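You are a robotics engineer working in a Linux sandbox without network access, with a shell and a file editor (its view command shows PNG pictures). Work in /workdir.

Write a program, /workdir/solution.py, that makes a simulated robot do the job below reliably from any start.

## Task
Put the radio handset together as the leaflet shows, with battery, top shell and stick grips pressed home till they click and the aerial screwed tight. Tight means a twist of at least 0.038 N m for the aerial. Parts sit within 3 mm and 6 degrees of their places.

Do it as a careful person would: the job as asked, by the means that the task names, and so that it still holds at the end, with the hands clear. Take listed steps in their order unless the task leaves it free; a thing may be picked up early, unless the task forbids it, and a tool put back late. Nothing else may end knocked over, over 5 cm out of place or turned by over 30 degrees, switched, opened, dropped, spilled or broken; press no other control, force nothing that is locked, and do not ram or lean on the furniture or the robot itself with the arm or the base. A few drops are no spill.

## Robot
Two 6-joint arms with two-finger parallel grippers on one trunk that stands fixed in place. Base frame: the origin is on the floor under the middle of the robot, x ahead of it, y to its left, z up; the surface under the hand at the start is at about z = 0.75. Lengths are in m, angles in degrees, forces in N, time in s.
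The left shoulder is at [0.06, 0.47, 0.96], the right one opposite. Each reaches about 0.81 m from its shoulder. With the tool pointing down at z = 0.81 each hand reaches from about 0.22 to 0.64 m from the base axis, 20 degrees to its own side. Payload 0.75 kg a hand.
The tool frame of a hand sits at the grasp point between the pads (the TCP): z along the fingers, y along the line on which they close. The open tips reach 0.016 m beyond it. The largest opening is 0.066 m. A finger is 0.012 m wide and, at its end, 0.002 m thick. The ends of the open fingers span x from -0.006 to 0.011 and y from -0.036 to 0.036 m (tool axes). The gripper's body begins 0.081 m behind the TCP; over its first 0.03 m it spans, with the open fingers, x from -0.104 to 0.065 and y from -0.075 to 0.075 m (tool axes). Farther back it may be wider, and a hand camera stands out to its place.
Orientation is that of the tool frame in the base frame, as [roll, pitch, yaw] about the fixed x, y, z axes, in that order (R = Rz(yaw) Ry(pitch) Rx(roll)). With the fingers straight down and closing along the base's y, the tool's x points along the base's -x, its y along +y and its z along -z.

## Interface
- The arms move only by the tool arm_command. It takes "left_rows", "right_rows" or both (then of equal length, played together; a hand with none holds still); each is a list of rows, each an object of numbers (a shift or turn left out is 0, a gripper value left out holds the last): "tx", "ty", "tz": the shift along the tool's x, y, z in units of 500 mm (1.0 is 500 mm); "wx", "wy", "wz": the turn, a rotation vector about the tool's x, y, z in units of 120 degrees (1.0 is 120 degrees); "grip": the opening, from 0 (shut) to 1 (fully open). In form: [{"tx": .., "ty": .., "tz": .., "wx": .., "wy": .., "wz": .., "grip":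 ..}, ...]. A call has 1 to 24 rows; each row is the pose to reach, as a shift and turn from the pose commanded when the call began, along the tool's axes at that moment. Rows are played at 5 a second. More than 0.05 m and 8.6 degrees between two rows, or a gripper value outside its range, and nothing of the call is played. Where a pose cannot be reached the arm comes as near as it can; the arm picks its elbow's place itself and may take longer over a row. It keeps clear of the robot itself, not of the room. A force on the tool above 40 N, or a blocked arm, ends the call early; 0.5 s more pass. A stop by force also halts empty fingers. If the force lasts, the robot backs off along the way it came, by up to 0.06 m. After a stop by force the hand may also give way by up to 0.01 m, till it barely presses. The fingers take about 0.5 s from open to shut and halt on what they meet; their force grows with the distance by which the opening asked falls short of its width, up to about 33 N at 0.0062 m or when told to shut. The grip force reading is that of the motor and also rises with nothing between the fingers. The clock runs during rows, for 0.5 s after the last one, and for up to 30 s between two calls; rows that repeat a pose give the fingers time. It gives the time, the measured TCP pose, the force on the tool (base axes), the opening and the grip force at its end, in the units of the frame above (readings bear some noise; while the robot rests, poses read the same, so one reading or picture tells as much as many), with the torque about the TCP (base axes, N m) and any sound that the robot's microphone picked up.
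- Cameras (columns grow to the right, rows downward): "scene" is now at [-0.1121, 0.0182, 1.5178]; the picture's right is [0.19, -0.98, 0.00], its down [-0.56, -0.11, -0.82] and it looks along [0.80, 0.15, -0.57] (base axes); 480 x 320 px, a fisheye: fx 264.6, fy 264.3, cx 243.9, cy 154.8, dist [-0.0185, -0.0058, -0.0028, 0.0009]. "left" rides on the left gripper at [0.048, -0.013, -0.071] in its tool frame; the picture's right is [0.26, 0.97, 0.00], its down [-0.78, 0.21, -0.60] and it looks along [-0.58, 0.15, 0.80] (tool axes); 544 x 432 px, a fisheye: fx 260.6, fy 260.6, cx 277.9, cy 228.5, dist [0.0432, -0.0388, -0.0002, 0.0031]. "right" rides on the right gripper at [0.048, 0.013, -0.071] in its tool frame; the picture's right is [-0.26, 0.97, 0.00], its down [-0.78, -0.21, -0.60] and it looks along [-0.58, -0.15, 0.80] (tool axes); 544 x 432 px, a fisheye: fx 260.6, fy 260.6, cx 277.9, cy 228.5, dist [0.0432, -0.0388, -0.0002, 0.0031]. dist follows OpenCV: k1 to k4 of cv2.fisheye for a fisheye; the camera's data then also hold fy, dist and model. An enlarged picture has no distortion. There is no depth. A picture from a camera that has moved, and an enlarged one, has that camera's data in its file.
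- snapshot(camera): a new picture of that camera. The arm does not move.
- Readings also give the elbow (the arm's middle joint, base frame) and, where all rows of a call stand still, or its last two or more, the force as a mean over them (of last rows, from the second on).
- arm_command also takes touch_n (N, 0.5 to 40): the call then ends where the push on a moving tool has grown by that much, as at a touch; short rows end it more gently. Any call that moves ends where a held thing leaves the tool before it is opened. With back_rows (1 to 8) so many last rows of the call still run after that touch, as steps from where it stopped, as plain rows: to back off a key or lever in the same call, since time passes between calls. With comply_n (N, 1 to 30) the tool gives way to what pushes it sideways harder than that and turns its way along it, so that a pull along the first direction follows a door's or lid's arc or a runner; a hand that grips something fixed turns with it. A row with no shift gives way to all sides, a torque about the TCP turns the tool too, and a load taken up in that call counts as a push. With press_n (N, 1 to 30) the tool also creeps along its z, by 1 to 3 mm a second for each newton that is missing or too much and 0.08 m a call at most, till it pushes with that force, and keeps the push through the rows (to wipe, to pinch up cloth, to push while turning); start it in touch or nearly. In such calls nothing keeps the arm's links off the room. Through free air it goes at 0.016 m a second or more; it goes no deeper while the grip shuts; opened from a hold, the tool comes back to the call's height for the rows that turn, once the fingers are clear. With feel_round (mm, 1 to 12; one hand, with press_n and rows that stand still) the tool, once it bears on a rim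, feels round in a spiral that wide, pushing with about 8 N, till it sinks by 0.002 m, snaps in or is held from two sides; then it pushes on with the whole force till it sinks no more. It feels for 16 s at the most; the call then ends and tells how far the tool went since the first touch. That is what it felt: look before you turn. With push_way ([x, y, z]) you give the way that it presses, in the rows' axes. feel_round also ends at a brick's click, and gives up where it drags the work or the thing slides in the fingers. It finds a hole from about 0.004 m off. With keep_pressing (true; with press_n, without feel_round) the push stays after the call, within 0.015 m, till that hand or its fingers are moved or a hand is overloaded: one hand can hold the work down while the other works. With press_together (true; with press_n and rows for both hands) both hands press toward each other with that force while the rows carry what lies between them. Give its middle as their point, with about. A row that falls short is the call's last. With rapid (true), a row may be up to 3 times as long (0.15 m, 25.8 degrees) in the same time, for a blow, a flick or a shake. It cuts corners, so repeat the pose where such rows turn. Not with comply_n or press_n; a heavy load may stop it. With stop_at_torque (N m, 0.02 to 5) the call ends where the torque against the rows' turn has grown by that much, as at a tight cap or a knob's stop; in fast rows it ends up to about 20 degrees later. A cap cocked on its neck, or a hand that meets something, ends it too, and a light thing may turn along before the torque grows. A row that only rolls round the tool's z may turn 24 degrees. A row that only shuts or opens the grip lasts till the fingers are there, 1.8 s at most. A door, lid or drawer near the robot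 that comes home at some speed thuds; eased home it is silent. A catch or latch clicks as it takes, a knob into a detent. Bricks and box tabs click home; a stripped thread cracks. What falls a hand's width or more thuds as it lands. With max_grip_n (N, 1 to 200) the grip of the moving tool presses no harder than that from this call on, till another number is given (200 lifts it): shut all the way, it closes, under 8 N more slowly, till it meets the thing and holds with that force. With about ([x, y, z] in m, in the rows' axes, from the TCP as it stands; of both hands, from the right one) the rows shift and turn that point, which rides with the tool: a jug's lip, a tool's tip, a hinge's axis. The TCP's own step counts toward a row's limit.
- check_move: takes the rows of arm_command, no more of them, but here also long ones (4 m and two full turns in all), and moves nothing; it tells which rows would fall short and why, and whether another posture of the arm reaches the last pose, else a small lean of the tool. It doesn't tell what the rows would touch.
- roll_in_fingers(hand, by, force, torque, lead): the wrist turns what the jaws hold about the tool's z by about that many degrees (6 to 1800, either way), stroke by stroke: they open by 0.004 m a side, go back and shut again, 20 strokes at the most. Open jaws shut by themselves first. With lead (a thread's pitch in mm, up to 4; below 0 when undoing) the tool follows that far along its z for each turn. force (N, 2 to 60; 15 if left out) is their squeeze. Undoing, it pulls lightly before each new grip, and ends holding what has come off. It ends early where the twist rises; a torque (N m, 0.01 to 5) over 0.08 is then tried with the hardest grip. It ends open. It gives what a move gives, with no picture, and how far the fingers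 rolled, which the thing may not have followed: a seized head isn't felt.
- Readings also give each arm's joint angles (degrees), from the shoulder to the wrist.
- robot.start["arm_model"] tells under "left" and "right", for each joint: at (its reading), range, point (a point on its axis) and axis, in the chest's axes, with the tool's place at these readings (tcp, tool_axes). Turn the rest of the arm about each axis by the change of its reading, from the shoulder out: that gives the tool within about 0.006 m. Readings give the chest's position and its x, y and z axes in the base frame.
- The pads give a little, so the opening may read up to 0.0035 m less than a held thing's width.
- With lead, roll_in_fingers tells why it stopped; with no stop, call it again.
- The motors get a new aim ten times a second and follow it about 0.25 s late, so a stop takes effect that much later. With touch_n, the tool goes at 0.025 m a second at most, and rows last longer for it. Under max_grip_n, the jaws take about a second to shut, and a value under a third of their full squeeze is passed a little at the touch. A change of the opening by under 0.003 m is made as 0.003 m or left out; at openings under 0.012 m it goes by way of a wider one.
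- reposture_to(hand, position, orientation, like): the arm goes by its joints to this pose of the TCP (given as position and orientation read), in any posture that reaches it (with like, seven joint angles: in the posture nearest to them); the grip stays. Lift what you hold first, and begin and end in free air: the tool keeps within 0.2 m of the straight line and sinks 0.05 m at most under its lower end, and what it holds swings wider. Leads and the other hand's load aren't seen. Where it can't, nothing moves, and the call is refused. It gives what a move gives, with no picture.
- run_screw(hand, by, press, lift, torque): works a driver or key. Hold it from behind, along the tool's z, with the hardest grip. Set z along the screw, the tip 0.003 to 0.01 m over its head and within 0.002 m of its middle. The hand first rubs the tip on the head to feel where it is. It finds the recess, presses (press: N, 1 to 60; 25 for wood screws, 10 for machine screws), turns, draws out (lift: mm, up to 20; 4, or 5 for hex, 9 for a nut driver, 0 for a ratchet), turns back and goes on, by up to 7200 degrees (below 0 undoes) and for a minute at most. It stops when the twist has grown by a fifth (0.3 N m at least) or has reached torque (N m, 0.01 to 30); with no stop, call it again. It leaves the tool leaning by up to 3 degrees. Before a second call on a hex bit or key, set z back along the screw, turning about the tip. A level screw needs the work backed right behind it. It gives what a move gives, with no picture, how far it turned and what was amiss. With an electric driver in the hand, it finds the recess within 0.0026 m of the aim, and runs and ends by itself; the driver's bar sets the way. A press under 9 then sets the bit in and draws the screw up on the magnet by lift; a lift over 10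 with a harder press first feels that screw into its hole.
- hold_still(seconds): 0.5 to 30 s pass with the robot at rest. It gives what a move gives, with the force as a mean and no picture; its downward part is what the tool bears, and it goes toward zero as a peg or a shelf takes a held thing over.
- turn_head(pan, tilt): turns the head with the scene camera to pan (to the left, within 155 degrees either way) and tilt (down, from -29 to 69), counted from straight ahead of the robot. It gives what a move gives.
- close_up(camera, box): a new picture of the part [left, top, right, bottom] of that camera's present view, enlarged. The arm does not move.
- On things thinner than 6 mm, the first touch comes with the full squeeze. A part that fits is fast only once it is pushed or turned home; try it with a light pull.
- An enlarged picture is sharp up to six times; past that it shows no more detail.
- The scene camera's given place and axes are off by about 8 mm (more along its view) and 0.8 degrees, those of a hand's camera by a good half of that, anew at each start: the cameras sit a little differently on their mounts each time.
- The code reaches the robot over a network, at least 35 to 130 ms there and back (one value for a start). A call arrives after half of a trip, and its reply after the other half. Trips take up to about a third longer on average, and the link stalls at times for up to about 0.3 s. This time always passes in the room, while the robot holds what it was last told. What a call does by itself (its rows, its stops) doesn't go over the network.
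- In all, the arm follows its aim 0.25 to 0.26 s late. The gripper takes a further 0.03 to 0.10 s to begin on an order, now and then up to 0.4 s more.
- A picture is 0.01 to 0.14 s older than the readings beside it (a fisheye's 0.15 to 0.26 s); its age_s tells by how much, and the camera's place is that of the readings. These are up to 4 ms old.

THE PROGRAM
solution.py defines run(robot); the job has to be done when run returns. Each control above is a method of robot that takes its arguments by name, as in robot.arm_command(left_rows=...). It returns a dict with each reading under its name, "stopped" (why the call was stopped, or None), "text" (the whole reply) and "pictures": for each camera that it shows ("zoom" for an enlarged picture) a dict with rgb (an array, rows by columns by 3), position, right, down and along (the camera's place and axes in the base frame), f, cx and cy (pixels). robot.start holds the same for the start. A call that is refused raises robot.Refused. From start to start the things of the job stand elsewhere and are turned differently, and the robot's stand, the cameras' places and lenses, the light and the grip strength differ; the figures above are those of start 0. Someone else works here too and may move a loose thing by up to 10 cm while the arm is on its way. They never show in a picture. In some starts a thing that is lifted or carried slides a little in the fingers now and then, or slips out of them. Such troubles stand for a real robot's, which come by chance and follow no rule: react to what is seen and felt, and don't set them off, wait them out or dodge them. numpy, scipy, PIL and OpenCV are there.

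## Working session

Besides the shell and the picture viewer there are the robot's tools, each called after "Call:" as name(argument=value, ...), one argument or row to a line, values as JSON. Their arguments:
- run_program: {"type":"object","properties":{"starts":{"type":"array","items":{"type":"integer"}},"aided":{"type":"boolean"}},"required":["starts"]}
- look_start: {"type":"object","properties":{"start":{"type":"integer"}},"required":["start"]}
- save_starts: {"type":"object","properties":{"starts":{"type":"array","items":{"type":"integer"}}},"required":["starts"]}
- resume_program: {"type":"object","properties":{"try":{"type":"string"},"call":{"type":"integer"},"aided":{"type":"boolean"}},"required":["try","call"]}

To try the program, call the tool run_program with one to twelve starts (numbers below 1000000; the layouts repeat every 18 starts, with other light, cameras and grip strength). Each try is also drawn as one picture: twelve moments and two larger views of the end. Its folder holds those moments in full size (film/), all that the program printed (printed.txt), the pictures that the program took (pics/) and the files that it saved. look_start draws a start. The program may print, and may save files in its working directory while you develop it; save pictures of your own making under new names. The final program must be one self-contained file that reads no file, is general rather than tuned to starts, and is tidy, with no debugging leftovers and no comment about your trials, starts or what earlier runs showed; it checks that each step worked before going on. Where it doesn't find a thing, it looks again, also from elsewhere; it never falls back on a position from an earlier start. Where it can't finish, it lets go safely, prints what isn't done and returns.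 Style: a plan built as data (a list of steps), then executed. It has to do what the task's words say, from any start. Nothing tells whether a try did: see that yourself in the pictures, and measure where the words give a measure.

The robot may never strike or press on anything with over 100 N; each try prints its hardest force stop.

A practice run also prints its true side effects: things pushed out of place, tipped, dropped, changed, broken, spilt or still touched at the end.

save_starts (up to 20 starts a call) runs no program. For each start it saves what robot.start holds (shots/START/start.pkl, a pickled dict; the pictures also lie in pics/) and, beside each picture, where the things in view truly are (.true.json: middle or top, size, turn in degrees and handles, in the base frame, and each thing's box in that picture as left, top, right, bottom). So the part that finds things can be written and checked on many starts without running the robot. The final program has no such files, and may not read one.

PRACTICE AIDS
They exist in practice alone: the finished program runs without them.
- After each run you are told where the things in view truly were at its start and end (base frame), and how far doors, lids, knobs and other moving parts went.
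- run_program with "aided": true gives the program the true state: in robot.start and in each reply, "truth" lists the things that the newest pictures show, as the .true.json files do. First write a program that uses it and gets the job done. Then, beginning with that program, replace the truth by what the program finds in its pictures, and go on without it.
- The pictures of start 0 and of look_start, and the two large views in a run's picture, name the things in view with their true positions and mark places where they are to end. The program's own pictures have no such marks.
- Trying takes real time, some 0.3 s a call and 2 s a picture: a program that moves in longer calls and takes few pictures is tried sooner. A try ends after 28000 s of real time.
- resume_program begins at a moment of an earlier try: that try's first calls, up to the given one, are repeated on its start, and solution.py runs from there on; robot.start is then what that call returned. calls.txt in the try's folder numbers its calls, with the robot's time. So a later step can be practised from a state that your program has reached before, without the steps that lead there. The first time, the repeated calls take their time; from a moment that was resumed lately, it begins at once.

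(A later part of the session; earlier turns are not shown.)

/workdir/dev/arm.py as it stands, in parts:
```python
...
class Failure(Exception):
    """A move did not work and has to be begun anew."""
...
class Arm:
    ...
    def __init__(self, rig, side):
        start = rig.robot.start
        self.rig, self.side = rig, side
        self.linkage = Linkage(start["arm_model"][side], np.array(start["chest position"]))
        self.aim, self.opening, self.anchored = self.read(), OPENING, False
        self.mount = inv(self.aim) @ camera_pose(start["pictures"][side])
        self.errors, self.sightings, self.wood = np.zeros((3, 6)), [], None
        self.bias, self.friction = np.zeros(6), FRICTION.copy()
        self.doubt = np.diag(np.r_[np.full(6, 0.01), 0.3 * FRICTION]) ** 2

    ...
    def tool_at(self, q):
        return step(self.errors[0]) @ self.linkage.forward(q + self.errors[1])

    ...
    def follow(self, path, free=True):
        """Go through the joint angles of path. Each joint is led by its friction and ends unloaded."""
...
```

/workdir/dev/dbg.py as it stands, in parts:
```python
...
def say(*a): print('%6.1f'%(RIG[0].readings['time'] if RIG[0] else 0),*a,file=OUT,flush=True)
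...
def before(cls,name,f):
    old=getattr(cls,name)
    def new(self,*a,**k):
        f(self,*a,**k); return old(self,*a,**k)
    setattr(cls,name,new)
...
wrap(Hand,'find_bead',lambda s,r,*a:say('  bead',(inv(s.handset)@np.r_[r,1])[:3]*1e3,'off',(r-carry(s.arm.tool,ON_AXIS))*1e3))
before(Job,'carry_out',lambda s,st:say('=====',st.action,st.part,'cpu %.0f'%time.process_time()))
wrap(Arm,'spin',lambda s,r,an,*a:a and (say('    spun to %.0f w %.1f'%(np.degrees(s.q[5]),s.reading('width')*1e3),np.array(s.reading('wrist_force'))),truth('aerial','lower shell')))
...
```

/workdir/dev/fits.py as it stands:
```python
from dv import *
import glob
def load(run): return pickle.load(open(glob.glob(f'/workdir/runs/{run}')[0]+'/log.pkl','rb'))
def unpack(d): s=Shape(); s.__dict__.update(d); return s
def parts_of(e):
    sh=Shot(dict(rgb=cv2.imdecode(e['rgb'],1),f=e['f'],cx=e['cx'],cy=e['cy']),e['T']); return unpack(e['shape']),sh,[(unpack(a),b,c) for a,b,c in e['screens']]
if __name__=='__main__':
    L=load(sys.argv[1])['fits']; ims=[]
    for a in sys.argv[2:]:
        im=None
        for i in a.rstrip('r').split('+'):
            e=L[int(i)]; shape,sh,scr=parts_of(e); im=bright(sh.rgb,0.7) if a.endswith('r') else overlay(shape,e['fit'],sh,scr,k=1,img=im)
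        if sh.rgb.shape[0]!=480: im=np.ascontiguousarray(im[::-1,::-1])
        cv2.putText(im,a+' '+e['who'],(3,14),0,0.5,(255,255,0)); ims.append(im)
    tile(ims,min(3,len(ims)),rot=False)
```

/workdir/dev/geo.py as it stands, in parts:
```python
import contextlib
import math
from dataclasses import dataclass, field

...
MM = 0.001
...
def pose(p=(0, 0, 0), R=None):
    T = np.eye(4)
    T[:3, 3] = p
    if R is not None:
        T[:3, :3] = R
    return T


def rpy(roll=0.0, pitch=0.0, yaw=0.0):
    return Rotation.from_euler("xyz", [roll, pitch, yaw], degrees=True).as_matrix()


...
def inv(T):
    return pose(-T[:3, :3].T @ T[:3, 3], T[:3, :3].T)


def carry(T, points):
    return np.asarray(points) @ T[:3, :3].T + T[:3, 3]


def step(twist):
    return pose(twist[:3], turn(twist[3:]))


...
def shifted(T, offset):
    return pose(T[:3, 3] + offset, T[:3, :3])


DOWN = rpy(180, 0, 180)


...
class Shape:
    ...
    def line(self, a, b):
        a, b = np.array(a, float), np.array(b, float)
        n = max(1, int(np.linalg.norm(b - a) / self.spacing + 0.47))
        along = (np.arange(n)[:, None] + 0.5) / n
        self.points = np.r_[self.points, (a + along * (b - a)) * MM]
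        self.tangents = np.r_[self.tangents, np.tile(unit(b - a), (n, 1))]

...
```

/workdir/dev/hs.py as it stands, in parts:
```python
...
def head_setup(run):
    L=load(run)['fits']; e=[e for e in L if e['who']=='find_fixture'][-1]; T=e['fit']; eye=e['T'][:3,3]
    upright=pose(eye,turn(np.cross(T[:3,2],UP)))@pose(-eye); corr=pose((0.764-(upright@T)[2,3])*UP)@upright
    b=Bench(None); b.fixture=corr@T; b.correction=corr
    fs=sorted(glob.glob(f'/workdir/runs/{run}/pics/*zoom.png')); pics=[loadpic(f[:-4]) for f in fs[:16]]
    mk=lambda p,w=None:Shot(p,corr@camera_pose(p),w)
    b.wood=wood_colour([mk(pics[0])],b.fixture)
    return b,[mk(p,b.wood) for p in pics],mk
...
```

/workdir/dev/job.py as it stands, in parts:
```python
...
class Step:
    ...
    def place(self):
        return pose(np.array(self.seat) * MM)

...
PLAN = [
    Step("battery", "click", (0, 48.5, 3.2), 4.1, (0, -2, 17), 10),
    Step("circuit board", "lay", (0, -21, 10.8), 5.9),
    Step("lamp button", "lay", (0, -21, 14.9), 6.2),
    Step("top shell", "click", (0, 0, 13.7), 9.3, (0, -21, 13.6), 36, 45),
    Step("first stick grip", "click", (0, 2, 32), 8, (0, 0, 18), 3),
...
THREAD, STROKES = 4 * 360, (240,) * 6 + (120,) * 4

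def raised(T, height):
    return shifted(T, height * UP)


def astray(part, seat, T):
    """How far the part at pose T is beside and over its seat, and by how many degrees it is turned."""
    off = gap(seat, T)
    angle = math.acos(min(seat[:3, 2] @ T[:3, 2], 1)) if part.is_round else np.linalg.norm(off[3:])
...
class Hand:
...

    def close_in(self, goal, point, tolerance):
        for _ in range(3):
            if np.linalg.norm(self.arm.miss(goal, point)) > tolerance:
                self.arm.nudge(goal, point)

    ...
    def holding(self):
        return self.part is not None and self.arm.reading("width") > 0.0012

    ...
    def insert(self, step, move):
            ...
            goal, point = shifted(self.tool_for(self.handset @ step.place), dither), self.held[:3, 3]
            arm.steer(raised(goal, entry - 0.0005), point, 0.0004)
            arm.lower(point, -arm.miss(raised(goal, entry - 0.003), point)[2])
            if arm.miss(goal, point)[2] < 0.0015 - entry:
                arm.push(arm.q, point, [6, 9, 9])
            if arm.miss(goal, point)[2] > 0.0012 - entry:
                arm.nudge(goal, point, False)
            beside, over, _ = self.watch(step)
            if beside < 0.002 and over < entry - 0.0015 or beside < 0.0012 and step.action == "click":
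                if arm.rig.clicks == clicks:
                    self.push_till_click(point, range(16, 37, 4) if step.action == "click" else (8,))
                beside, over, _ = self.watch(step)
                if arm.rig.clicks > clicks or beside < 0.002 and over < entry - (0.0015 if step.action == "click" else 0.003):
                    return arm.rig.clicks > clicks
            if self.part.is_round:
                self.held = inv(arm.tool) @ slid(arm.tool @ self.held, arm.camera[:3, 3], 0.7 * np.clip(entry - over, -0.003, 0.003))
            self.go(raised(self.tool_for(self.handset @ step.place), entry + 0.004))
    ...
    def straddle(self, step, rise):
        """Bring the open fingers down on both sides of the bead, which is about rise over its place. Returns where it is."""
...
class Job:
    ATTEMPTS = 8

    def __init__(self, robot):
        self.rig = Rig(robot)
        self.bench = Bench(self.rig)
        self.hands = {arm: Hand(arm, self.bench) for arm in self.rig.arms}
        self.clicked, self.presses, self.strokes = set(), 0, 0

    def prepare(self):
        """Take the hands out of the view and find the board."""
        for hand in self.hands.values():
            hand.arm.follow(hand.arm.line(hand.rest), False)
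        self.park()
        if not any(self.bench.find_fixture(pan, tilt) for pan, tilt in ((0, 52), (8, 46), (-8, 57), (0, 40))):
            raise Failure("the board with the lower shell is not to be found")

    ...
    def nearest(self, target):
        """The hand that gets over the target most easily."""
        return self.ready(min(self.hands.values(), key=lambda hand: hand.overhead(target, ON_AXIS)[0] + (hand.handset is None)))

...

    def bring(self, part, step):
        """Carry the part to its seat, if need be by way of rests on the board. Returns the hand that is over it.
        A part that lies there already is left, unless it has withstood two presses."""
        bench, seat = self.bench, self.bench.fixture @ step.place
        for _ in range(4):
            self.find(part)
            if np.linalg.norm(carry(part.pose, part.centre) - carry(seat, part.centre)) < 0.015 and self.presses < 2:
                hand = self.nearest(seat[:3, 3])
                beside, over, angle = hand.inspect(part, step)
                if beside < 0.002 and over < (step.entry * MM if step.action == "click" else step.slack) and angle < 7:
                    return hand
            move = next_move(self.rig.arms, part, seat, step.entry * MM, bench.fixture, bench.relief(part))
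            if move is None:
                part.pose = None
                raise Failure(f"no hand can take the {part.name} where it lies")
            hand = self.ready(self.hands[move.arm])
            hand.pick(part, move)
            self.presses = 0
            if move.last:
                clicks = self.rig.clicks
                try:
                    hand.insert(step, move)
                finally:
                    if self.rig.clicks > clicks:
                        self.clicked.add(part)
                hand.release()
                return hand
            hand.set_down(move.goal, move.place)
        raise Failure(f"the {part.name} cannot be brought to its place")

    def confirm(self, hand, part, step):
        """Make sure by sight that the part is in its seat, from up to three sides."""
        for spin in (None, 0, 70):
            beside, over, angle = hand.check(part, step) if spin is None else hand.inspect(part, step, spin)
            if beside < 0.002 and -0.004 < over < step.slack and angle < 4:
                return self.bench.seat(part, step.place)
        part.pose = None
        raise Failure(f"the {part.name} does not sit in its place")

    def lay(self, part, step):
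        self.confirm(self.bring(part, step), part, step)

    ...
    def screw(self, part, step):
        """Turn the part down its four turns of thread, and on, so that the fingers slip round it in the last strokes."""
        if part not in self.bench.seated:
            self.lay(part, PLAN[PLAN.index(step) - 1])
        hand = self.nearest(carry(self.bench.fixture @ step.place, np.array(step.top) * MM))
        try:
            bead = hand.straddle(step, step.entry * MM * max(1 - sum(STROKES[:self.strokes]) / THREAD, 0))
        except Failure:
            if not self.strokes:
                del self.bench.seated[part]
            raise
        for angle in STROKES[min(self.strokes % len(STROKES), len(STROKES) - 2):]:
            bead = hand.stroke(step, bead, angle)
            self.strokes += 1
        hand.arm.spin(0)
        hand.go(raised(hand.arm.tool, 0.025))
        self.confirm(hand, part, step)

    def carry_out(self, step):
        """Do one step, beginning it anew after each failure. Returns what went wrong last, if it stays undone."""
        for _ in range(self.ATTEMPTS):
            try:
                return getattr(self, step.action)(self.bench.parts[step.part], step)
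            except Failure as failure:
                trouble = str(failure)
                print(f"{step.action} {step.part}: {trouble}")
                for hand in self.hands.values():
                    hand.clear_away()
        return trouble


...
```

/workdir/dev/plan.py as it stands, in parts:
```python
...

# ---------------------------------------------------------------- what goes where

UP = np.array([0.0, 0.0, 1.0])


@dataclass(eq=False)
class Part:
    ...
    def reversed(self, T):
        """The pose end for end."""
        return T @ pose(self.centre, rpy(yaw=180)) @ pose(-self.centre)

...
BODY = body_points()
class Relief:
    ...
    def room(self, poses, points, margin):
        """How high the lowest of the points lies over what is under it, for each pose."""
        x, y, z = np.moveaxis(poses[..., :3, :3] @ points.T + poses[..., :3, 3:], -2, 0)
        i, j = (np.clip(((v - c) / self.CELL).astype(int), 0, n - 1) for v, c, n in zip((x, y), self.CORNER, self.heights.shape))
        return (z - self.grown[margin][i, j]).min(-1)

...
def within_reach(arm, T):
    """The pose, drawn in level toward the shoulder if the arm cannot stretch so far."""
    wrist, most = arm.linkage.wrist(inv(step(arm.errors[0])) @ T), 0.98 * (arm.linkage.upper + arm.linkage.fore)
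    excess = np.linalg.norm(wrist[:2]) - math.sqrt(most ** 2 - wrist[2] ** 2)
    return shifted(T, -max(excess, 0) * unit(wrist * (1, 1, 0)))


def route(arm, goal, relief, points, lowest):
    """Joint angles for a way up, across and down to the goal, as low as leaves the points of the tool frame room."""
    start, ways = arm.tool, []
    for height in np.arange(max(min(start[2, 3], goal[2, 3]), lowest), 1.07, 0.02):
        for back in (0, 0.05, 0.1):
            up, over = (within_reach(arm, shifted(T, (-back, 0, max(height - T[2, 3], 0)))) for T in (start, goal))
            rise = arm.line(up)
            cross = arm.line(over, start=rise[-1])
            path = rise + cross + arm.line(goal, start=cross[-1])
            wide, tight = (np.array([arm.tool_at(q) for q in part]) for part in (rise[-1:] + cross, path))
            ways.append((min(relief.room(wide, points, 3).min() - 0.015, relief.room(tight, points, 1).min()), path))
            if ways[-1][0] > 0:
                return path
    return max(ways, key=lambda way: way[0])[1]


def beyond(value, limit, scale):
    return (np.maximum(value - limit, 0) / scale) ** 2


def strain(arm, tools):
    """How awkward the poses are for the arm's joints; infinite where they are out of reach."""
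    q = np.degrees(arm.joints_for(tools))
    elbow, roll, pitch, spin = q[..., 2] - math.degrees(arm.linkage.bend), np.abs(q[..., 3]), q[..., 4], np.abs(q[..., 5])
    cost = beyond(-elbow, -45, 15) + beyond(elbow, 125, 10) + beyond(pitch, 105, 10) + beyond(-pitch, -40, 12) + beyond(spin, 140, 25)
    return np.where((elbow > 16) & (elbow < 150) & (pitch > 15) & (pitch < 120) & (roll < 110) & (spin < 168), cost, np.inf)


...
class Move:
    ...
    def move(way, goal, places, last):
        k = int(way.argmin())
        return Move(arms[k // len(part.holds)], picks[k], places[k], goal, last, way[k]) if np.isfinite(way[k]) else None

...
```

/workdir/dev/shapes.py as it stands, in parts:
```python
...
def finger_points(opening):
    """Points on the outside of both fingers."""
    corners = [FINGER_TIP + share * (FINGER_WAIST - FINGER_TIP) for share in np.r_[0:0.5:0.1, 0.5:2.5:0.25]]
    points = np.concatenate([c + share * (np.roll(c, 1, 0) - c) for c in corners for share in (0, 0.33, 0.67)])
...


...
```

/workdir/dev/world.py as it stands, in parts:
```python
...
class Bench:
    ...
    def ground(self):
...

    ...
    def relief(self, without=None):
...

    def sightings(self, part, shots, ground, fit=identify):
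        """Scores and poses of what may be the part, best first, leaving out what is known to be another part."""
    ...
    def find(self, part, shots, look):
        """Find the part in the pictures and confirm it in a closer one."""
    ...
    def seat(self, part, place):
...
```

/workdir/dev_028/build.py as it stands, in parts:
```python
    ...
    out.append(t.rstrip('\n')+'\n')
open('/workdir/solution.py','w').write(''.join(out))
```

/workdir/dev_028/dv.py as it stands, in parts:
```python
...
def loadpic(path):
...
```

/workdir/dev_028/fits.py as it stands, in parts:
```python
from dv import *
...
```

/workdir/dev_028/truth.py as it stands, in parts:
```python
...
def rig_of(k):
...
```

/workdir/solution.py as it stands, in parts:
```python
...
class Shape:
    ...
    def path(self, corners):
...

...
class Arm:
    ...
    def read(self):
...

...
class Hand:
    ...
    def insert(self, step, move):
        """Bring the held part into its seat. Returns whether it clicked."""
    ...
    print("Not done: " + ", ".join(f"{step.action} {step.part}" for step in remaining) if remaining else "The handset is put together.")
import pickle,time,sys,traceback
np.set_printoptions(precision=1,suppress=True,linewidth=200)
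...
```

```bash
cd /workdir/dev; grep -n -E " find [a-z]|FAILURE|=====|>> " /workdir/runs/036_start228/log.txt | grep -v watch | cut -c1-200 | sed -n 28,50p; cat > t41.py <<'E'
from hs import *
b,shots,mk=head_setup('036_start228')
for n,z in (('battery',(0,48.5,3.2)),('circuit board',(0,-21,10.8)),('lamp button',(0,-21,14.9))): b.seat(b.parts[n],pose(np.array(z)*MM))
for n,z in (('first stick grip',(-110,202,0.3)),('second stick grip',(-24.6,-266.5,-8.8)),('aerial',(-39.8,-222.6,0.2))): b.parts[n].pose=b.fixture@pose(np.array(z)*MM)
fs=sorted(glob.glob('/workdir/runs/036_start228/pics/*zoom.png'))[-30:]
head=[(f,p) for f,p in [(f,loadpic(f[:-4])) for f in fs] if p['position'][2]>1.3]
p=b.parts['top shell']; g=b.ground()
for f,pc in head[:5]:
    sh=mk(pc,b.wood); print(f[-12:],[(round(s,2),(carry(inv(b.fixture)@T,p.centre)*1e3).round()) for s,T in b.sightings(p,[sh],g)])
E
python3 t41.py
```

```text
393: 699.9  >> put_aside right
394: 699.9  >> set_down right
397: 707.0   FAILURE the arm was stopped on its way @ travel set_down new
398: 707.0  >> drop_low right
402: 720.8  find top shell False
403: 720.8  find top shell False
404: 720.8  >> scan right
406: 729.6  find top shell False
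407: 729.6  >> scan right
409: 733.6  find top shell False
410: 733.6  >> scan right
412: 737.2  find top shell False
413: 737.2  >> scan right
415: 740.7  find top shell False
417: 745.1  >> scan left
419: 749.8  find top shell False
420: 749.8  >> scan left
422: 754.2  find top shell False
424: 759.5  >> scan right
426: 763.0  find top shell False
427: 763.0  >> scan right
429: 766.5  find top shell False
430: 766.5   FAILURE the top shell is not to be found @ find bring click
640_zoom.png [(np.float64(0.69), array([-94.,   4.,  11.]))]
641_zoom.png [(np.float64(0.71), array([-95.,   4.,  12.]))]
642_zoom.png [(np.float64(0.77), array([-94.,   3.,  11.]))]
643_zoom.png [(np.float64(0.78), array([-94.,   3.,  11.]))]
644_zoom.png []
```

```bash
cd /tmp; cat > t42.py <<'E'
import sys; sys.path.insert(0,'/workdir/dev')
from hs import *
b,shots,mk=head_setup('036_start228')
ns={}; src=open('/workdir/solution.py').read(); exec(src[:src.index('import pickle,time')] if 'import pickle,time' in src else src,ns)
o=ns['Bench'](None); o.fixture=b.fixture; o.wood=b.wood
for n,z in (('battery',(0,48.5,3.2)),('circuit board',(0,-21,10.8)),('lamp button',(0,-21,14.9))): o.seat(o.parts[n],pose(np.array(z)*MM))
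fs=sorted(glob.glob('/workdir/runs/036_start228/pics/*zoom.png'))[-30:]
head=[(f,p) for f,p in [(f,loadpic(f[:-4])) for f in fs] if p['position'][2]>1.3]
p=o.parts['top shell']; g=o.ground()
for f,pc in head[:4]:
    sh=mk(pc,b.wood); print(f[-12:],[(round(s,2),(carry(inv(b.fixture)@T,p.centre)*1e3).round()) for s,T in o.sightings(p,[sh],g)])
E
python3 t42.py
```

```text
640_zoom.png [(np.float64(0.69), array([-94.,   4.,  11.]))]
641_zoom.png [(np.float64(0.71), array([-95.,   4.,  12.]))]
642_zoom.png [(np.float64(0.27), array([-94.,   2.,  13.]))]
643_zoom.png [(np.float64(0.27), array([-94.,   2.,  13.]))]
```

```bash
cd /workdir/dev; cp -r . /tmp/dev_bak_0720 2>/dev/null; python3 - <<'E'
import re
s=open('plan.py').read()
a=s.index('def route(arm'); b=s.index('def beyond(')
s=s[:a]+'''def column(arm, T, height, back):
    """Poses that lead from T up to the height, drawn back as asked or as the arm's reach demands, but straight up at first."""
    top = within_reach(arm, shifted(T, (-back, 0, max(height - T[2, 3], 0))))
    if np.linalg.norm((top - T)[:2, 3]) < 0.002:
        return [top]
    return [within_reach(arm, raised(T, 0.025)), within_reach(arm, shifted(T, (-back, 0, max(height - T[2, 3], 0.04))))]


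def route(arm, goal, relief, points, lowest):
    """Joint angles for a way up, across and down to the goal, as low as leaves the points of the tool frame room."""
    start, ways = arm.tool, []
    for back in (0, 0.05, 0.1):
        for height in np.arange(max(min(start[2, 3], goal[2, 3]), lowest), 1.07, 0.02):
            up, legs = column(arm, start, height, back), [[arm.q]]
            for T in up + column(arm, goal, height, back)[::-1] + [goal]:
                legs.append(arm.line(T, start=legs[-1][-1]))
            path, across = sum(legs[1:], []), legs[len(up)][-1:] + legs[len(up) + 1]
            wide, tight = (np.array([arm.tool_at(q) for q in part]) for part in (across, path))
            ways.append((min(relief.room(wide, points, 3).min() - 0.015, relief.room(tight, points, 1).min()), path))
            if ways[-1][0] > 0:
                return path
    return max(ways, key=lambda way: way[0])[1]


'''+s[b:]
s=s.replace('''UP = np.array([0.0, 0.0, 1.0])

''','')
s=s.replace("# ---------------------------------------------------------------- what goes where\n\n\n@dataclass","# ---------------------------------------------------------------- what goes where\n\n@dataclass")
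open('plan.py','w').write(s)

g=open('geo.py').read()
g=g.replace('''DOWN = rpy(180, 0, 180)
''','''def raised(T, height):
    return shifted(T, height * UP)


UP = np.array([0.0, 0.0, 1.0])
DOWN = rpy(180, 0, 180)
''')
open('geo.py','w').write(g)
j=open('job.py').read()
j=j.replace('''def raised(T, height):
    return shifted(T, height * UP)


''','')
j=j.replace('''or beside < 0.0012 and step.action == "click":''','''or beside < 0.0012 and over < entry + 0.003 and step.action == "click":''')
open('job.py','w').write(j)
E
grep -n "what goes where" -A4 plan.py; grep -n "lowest" job.py
```

```text
4:# ---------------------------------------------------------------- what goes where
5-
6-@dataclass(eq=False)
7-class Part:
8-    """A loose part and how to handle it. Lengths are in mm, in the part's own axes; the fingers close along its x."""
66:    def travel(self, goal, lowest=0.0, learn=True):
69:        if not arm.follow(route(arm, goal, self.bench.relief(self.part), points, lowest), learn):
```

```bash
cd /workdir/dev; sed -n 385,401p /workdir/runs/036_start228/log.txt | cut -c1-420; grep -h "TEXT" /workdir/runs/03[3-6]*/log.txt | grep -v -E "heard: snap$" | cut -c8-200 | sed 's/[0-9.-]\+/N/g' | sort | uniq -c | sort -rn | head -20
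```

```text
 690.3       J r plan [ 0.   0.   0.  -1.2 -1.7  1. ] err [ 0.   0.   0.   1.2  1.7 -1. ] b [ -1.2 -18.6  -5.3  -0.   -0.6  -0.6] f [ 6.1 14.8  6.3  1.6  2.6  3.9] 1
 691.7       J r plan [ 0.   0.   0.  -1.2 -1.7  1. ] err [-0.1  0.2 -0.5  1.2  1.9 -1.2] b [ -1.1 -18.6  -5.3  -0.1  -0.7  -0.6] f [ 6.1 14.8  6.3  1.6  2.6  3.9] 1
 693.9       J r plan [ 0.  15.1  0.   0.   0.   0. ] err [  0.3  -8.5 -11.    0.2   6.9   0.1] b [ -1.1 -18.6  -5.3  -0.1  -0.7  -0.6] f [ 6.1 14.8  6.3  1.6  2.6  3.9] 0
 693.9     lower 8.3 short 7.8
 695.0     push 9 True [-0.3 -0.6 -0.1] F [ 1.9  3.  11. ]
 695.0   watch 160 0.92 0.49 find [ 1.2  1.5 14.  -0.1 -0.1  0.1] in hand [ 7.3 -0.2 21.7]
 698.0       J r plan [-1.7 -6.3 14.5  3.6 -8.5 -0.8] err [ 0.7 -1.5 -0.2 -2.6 -1.8 -0.3] b [ -1.2 -18.3  -4.9   0.1  -0.5  -0.5] f [ 6.1 14.7  6.3  1.7  2.6  3.9] 1
 698.0   FAILURE the top shell does not go into its place @ insert bring click
 699.9  >> put_aside right
 699.9  >> set_down right
 707.0   TEXT arm_command right hand out of reach, approached as far as the arm can: row 4 (row 4: the arm would meet the robot's body; short by 0.002 m and 3.0 degrees)
 707.0       J r plan [  201.7    45.8   -59.9     9.     43.1 -2945.8] err [ 166.1 -144.2  294.8    1.  -140.9  319.5] b [ -1.2 -18.3  -4.9   0.1  -0.5  -0.5] f [ 6.1 14.7  6.3  1.7  2.6  3.9] 1
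 707.0   FAILURE the arm was stopped on its way @ travel set_down new
 707.0  >> drop_low right
 710.5       J r plan [-222.1  -20.2   32.    -0.5  -30.6  196.2] err [  2.7   0.4 -16.9   6.3   7.3  -2.9] b [ -4.5 -16.6   5.8  -4.3  -2.8   0.7] f [ 6.1 14.7  6.4  1.7  2.6  3.9] 1
 713.8       J r plan [  0.6 -61.7 -33.    0.1  94.7   0.3] err [-0.5 -1.6 -5.3  0.3  1.6 -2.6] b [ -4.4 -15.4   8.3  -4.4  -3.1   0.7] f [ 6.1 14.6  6.2  1.7  2.5  3.9] 1
 720.0       J r plan [-1100.1 -1294.5   837.8    -2.9   463.3   -93.5] err [-22.6 -12.5  24.   17.4 -15.  -23.9] b [ -4.4 -15.4   8.3  -4.4  -3.1   0.7] f [ 6.1 14.6  6.2  1.7  2.5  3.9] 0
      2   TEXT arm_command stopped in row N (right hand): the force on the tool passed its limit at N N (the readings are from after the stop); the commanded pose is now the measured one
      2   TEXT arm_command stopped in row N (left hand): the held thing left the tool; the commanded pose is now the measured one
      1   TEXT arm_command stopped in row N (right hand): the held thing left the tool; the commanded pose is now the measured one
      1   TEXT arm_command right hand out of reach, approached as far as the arm can: row N (row N: the arm would meet the robot's body; short by N m and N degrees)
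```

```bash
cd /workdir/dev; python3 - <<'E'
g=open('geo.py').read()
g=g.replace("import contextlib\nimport math\n","import collections\nimport contextlib\nimport itertools\nimport math\n")
open('geo.py','w').write(g)
a=open('arm.py').read()
a=a.replace("self.errors, self.sightings, self.wood = np.zeros((3, 6)), [], None","self.errors, self.sightings, self.wood, self.barred = np.zeros((3, 6)), [], None, []")
open('arm.py','w').write(a)
p=open('plan.py').read()
p=p.replace('''    """How awkward the poses are for the arm's joints; infinite where they are out of reach."""''','''    """How awkward the poses are for the arm's joints, more so near those that it failed to get to; infinite where they are out of reach."""''')
p=p.replace('''beyond(spin, 140, 25)
''','''beyond(spin, 140, 25)
    cost = cost + sum(3 * np.exp(-((q - np.degrees(barred)) ** 2).sum(-1) / 25 ** 2) for barred in arm.barred)
''')
open('plan.py','w').write(p)
j=open('job.py').read()
j=j.replace("@dataclass\nclass Step:","@dataclass(frozen=True)\nclass Step:")
a=j.index("    def travel(self, goal"); b=j.index("    def close_in(")
j=j[:a]+'''    def follow(self, path, learn=True):
        arm = self.arm
        if not arm.follow(path, learn):
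            if self.part is None or self.holding():
                arm.barred.append(path[-1])
            raise Failure(f"the arm was stopped on its way ({arm.rig.readings['stopped'] or 'out of reach'})")

    def travel(self, goal, lowest=0.0, learn=True):
        points = np.r_[BODY, finger_points(self.arm.opening), carry(self.held, self.part.cloud) if self.part else np.zeros((0, 3))]
        self.follow(route(self.arm, goal, self.bench.relief(self.part), points, lowest), learn)

    def go(self, goal, pace=0.3):
        self.follow(self.arm.line(goal, pace))

'''+j[b:]
j=j.replace('''    ATTEMPTS = 8
''','''    ATTEMPTS = 10
''')
j=j.replace("self.clicked, self.presses, self.strokes = set(), 0, 0","self.done, self.clicked, self.presses, self.strokes = [], set(), 0, 0")
j=j.replace('''            if np.linalg.norm(carry(part.pose, part.centre) - carry(seat, part.centre)) < 0.015 and self.presses < 2:''','''            if self.way_to_go(part, step) < 0.015 and self.presses < 2:''')
j=j.replace('''    def bring(self, part, step):''','''    def way_to_go(self, part, step):
        return np.linalg.norm(carry(part.pose, part.centre) - carry(self.bench.fixture @ step.place, part.centre))

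    def bring(self, part, step):''')
j=j.replace('''            self.presses = 0
            if move.last:''','''            self.presses = self.strokes = 0
            if move.last:''')
j=j.replace('''    def confirm(self, hand, part, step):
        """Make sure by sight that the part is in its seat, from up to three sides."""
        for spin in (None, 0, 70):''','''    def confirm(self, hand, part, step, spins=(None, 0, 70)):
        """Make sure by sight that the part is in its seat, from up to three sides. None stands for where the hand is."""
        for spin in spins:''')
a=j.index("        if part not in self.bench.seated:\n            self.lay("); b=j.index("        for angle in STROKES[min")
j=j[:a]+'''        hand = self.nearest(carry(self.bench.fixture @ step.place, np.array(step.top) * MM))
        bead = hand.straddle(step, step.entry * MM * max(1 - sum(STROKES[:self.strokes]) / THREAD, 0))
'''+j[b:]
a=j.index("    def carry_out(self, step):")
j=j[:a]+'''    def review(self, part, step):
        """Make sure that the parts that were last laid in loose still sit in their places, unless this part covers them. If not, take their steps back."""
        bench, laid = self.bench, list(itertools.takewhile(lambda earlier: earlier.action == "lay", reversed(self.done)))
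        if laid and part not in bench.seated:
            self.find(part)
            laid = laid if self.way_to_go(part, step) > 0.05 else []
        for earlier in reversed(laid):
            hand = self.nearest(carry(bench.fixture, earlier.place[:3, 3]))
            try:
                self.confirm(hand, bench.parts[earlier.part], earlier, (0, 70, -70))
            except Failure:
                while earlier in self.done:
                    bench.unseat(bench.parts[self.done.pop().part])
                raise

    def carry_out(self, plan):
        """Do the steps in their order. After a failure the step is begun anew."""
        failures = collections.Counter()
        while len(self.done) < len(plan) and max(failures.values(), default=0) < self.ATTEMPTS:
            step = plan[len(self.done)]
            part = self.bench.parts[step.part]
            try:
                if failures[step]:
                    self.review(part, step)
                getattr(self, step.action)(part, step)
                self.done.append(step)
            except Failure as failure:
                failures[step] += 1
                print(f"{step.action} {step.part}: {failure}")
                self.clear_away()

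    def clear_away(self):
        for hand in self.hands.values():
            hand.clear_away()


def run(robot):
    job = Job(robot)
    try:
        job.prepare()
        job.carry_out(PLAN)
        job.clear_away()
    except Failure as failure:
        print(failure)
    undone = [f"{step.action} {step.part}" for step in PLAN[len(job.done):]]
    print("Not done: " + ", ".join(undone) if undone else "The handset is put together.")
'''
open('job.py','w').write(j)
w=open('world.py').read()
w+='''
    def unseat(self, part):
        part.pose = None
        del self.seated[part]
'''
open('world.py','w').write(w)
d=open('dbg.py').read()
d=d.replace("before(Job,'carry_out',lambda s,st:say('=====',st.action,st.part,'cpu %.0f'%time.process_time()))","for n in('lay','click','screw','review'): before(Job,n,lambda s,p,st,n=n:say('=====',n,st.part,'cpu %.0f'%time.process_time()))")
open('dbg.py','w').write(d)
E
./b dbg.py; grep -n "def bring" -A32 job.py; cat t26.py | head -30
```

```text
467:    def bring(self, part, step):
468-        """Carry the part to its seat, if need be by way of rests on the board. Returns the hand that is over it.
469-        A part that lies there already is left, unless it has withstood two presses."""
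470-        bench, seat = self.bench, self.bench.fixture @ step.place
471-        for _ in range(4):
472-            self.find(part)
473-            if self.way_to_go(part, step) < 0.015 and self.presses < 2:
474-                hand = self.nearest(seat[:3, 3])
475-                beside, over, angle = hand.inspect(part, step)
476-                if beside < 0.002 and over < (step.entry * MM if step.action == "click" else step.slack) and angle < 7:
477-                    return hand
478-            move = next_move(self.rig.arms, part, seat, step.entry * MM, bench.fixture, bench.relief(part))
479-            if move is None:
480-                part.pose = None
481-                raise Failure(f"no hand can take the {part.name} where it lies")
482-            hand = self.ready(self.hands[move.arm])
483-            hand.pick(part, move)
484-            self.presses = self.strokes = 0
485-            if move.last:
486-                clicks = self.rig.clicks
487-                try:
488-                    hand.insert(step, move)
489-                finally:
490-                    if self.rig.clicks > clicks:
491-                        self.clicked.add(part)
492-                hand.release()
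493-                return hand
494-            hand.set_down(move.goal, move.place)
495-        raise Failure(f"the {part.name} cannot be brought to its place")
496-
497-    def confirm(self, hand, part, step, spins=(None, 0, 70)):
498-        """Make sure by sight that the part is in its seat, from up to three sides. None stands for where the hand is."""
499-        for spin in spins:
from hs import *
from truth import rig_of
import time
b,shots,mk=head_setup('029_start19'); rig=rig_of(19); L=load('029_start19')['fits']; p=b.parts['lamp button']
b.seat(b.parts['battery'],pose((0,0.0485,0.0032))); b.seat(b.parts['circuit board'],pose((0,-0.021,0.0108)))
seat=b.fixture@pose((0,-0.021,0.0149))
for i in (49,52,55,63,66,74,82):
    p.pose=p.squared(L[i]['guess']); rel=b.relief(p); t=time.time()
    m=next_move(rig.arms,p,seat,0.0062,b.fixture,rel)
    d=lambda T:(np.round((inv(b.fixture)@T)[:3,3]*1e3).tolist(),np.round(Rotation.from_matrix(T[:3,:3]).as_euler('xyz',degrees=True)).tolist())
    st=np.concatenate([grasps(a,p,p.holds,p.pose,rel,0.04,pick_opening(p))[0] for a in rig.arms]); en=np.concatenate([grasps(a,p,p.holds,seat,rel,0.031,release_opening(p),True)[0] for a in rig.arms])
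    print(i,d(p.pose),'->',d(m.goal),m.last,'%.1f direct %.1f'%(m.cost,(st+1.5*en).min()),'%.1fs'%(time.time()-t))
print(np.round(st[:72],1),np.round(en[:72],1))
```

```bash
cd /workdir/dev; python3 - <<'E'
j=open('job.py').read()
j=j.replace('''        if laid and part not in bench.seated:
            self.find(part)
            laid = laid if self.way_to_go(part, step) > 0.05 else []
        for earlier''','''        if not laid or part in self.clicked:
            return
        self.find(part)
        if part not in bench.seated and self.way_to_go(part, step) < 0.05:
            return
        for earlier''')
open('job.py','w').write(j)
E
./b dbg.py; cat > t43.py <<'E'
from hs import *
from truth import rig_of
import time
b,shots,mk=head_setup('036_start228'); rig=rig_of(12); arm=rig.arms[1]
for n,z in (('battery',(0,48.5,3.2)),('circuit board',(0,-21,10.8)),('lamp button',(0,-21,14.9))): b.seat(b.parts[n],pose(np.array(z)*MM))
p=b.parts['top shell']; seat=b.fixture@pose((0,0,0.0137)); hold=p.holds[7]; place=seat@hold; held=inv(hold)
A=raised(place,0.039)@pose((0,-0.045,0)); B=raised(place,0.029)
arm.read=lambda:A
pts=np.r_[BODY,finger_points(0.05),carry(held,p.cloud)]; t=time.time()
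path=route(arm,B,b.relief(p),pts,0)
print(time.time()-t); print(np.round([(arm.tool_at(q)-B)[:3,3]*1e3 for q in path]))
arm.barred.append(path[-1]); print(strain(arm,np.array([A,B,raised(B,0.1)])),strain(arm,B))
E
python3 t43.py
```

```text
0.11942672729492188
[[-45.   0.  17.]
 [-45.   0.  20.]
 [-35.   0.  20.]
 [-14.   0.  20.]
 [ -4.   0.  20.]
 [  0.   0.  20.]
 [  0.   0.  12.]
 [  0.  -0.   3.]
 [  0.   0.   0.]]
[2.1667 3.     1.7722] 3.0
```

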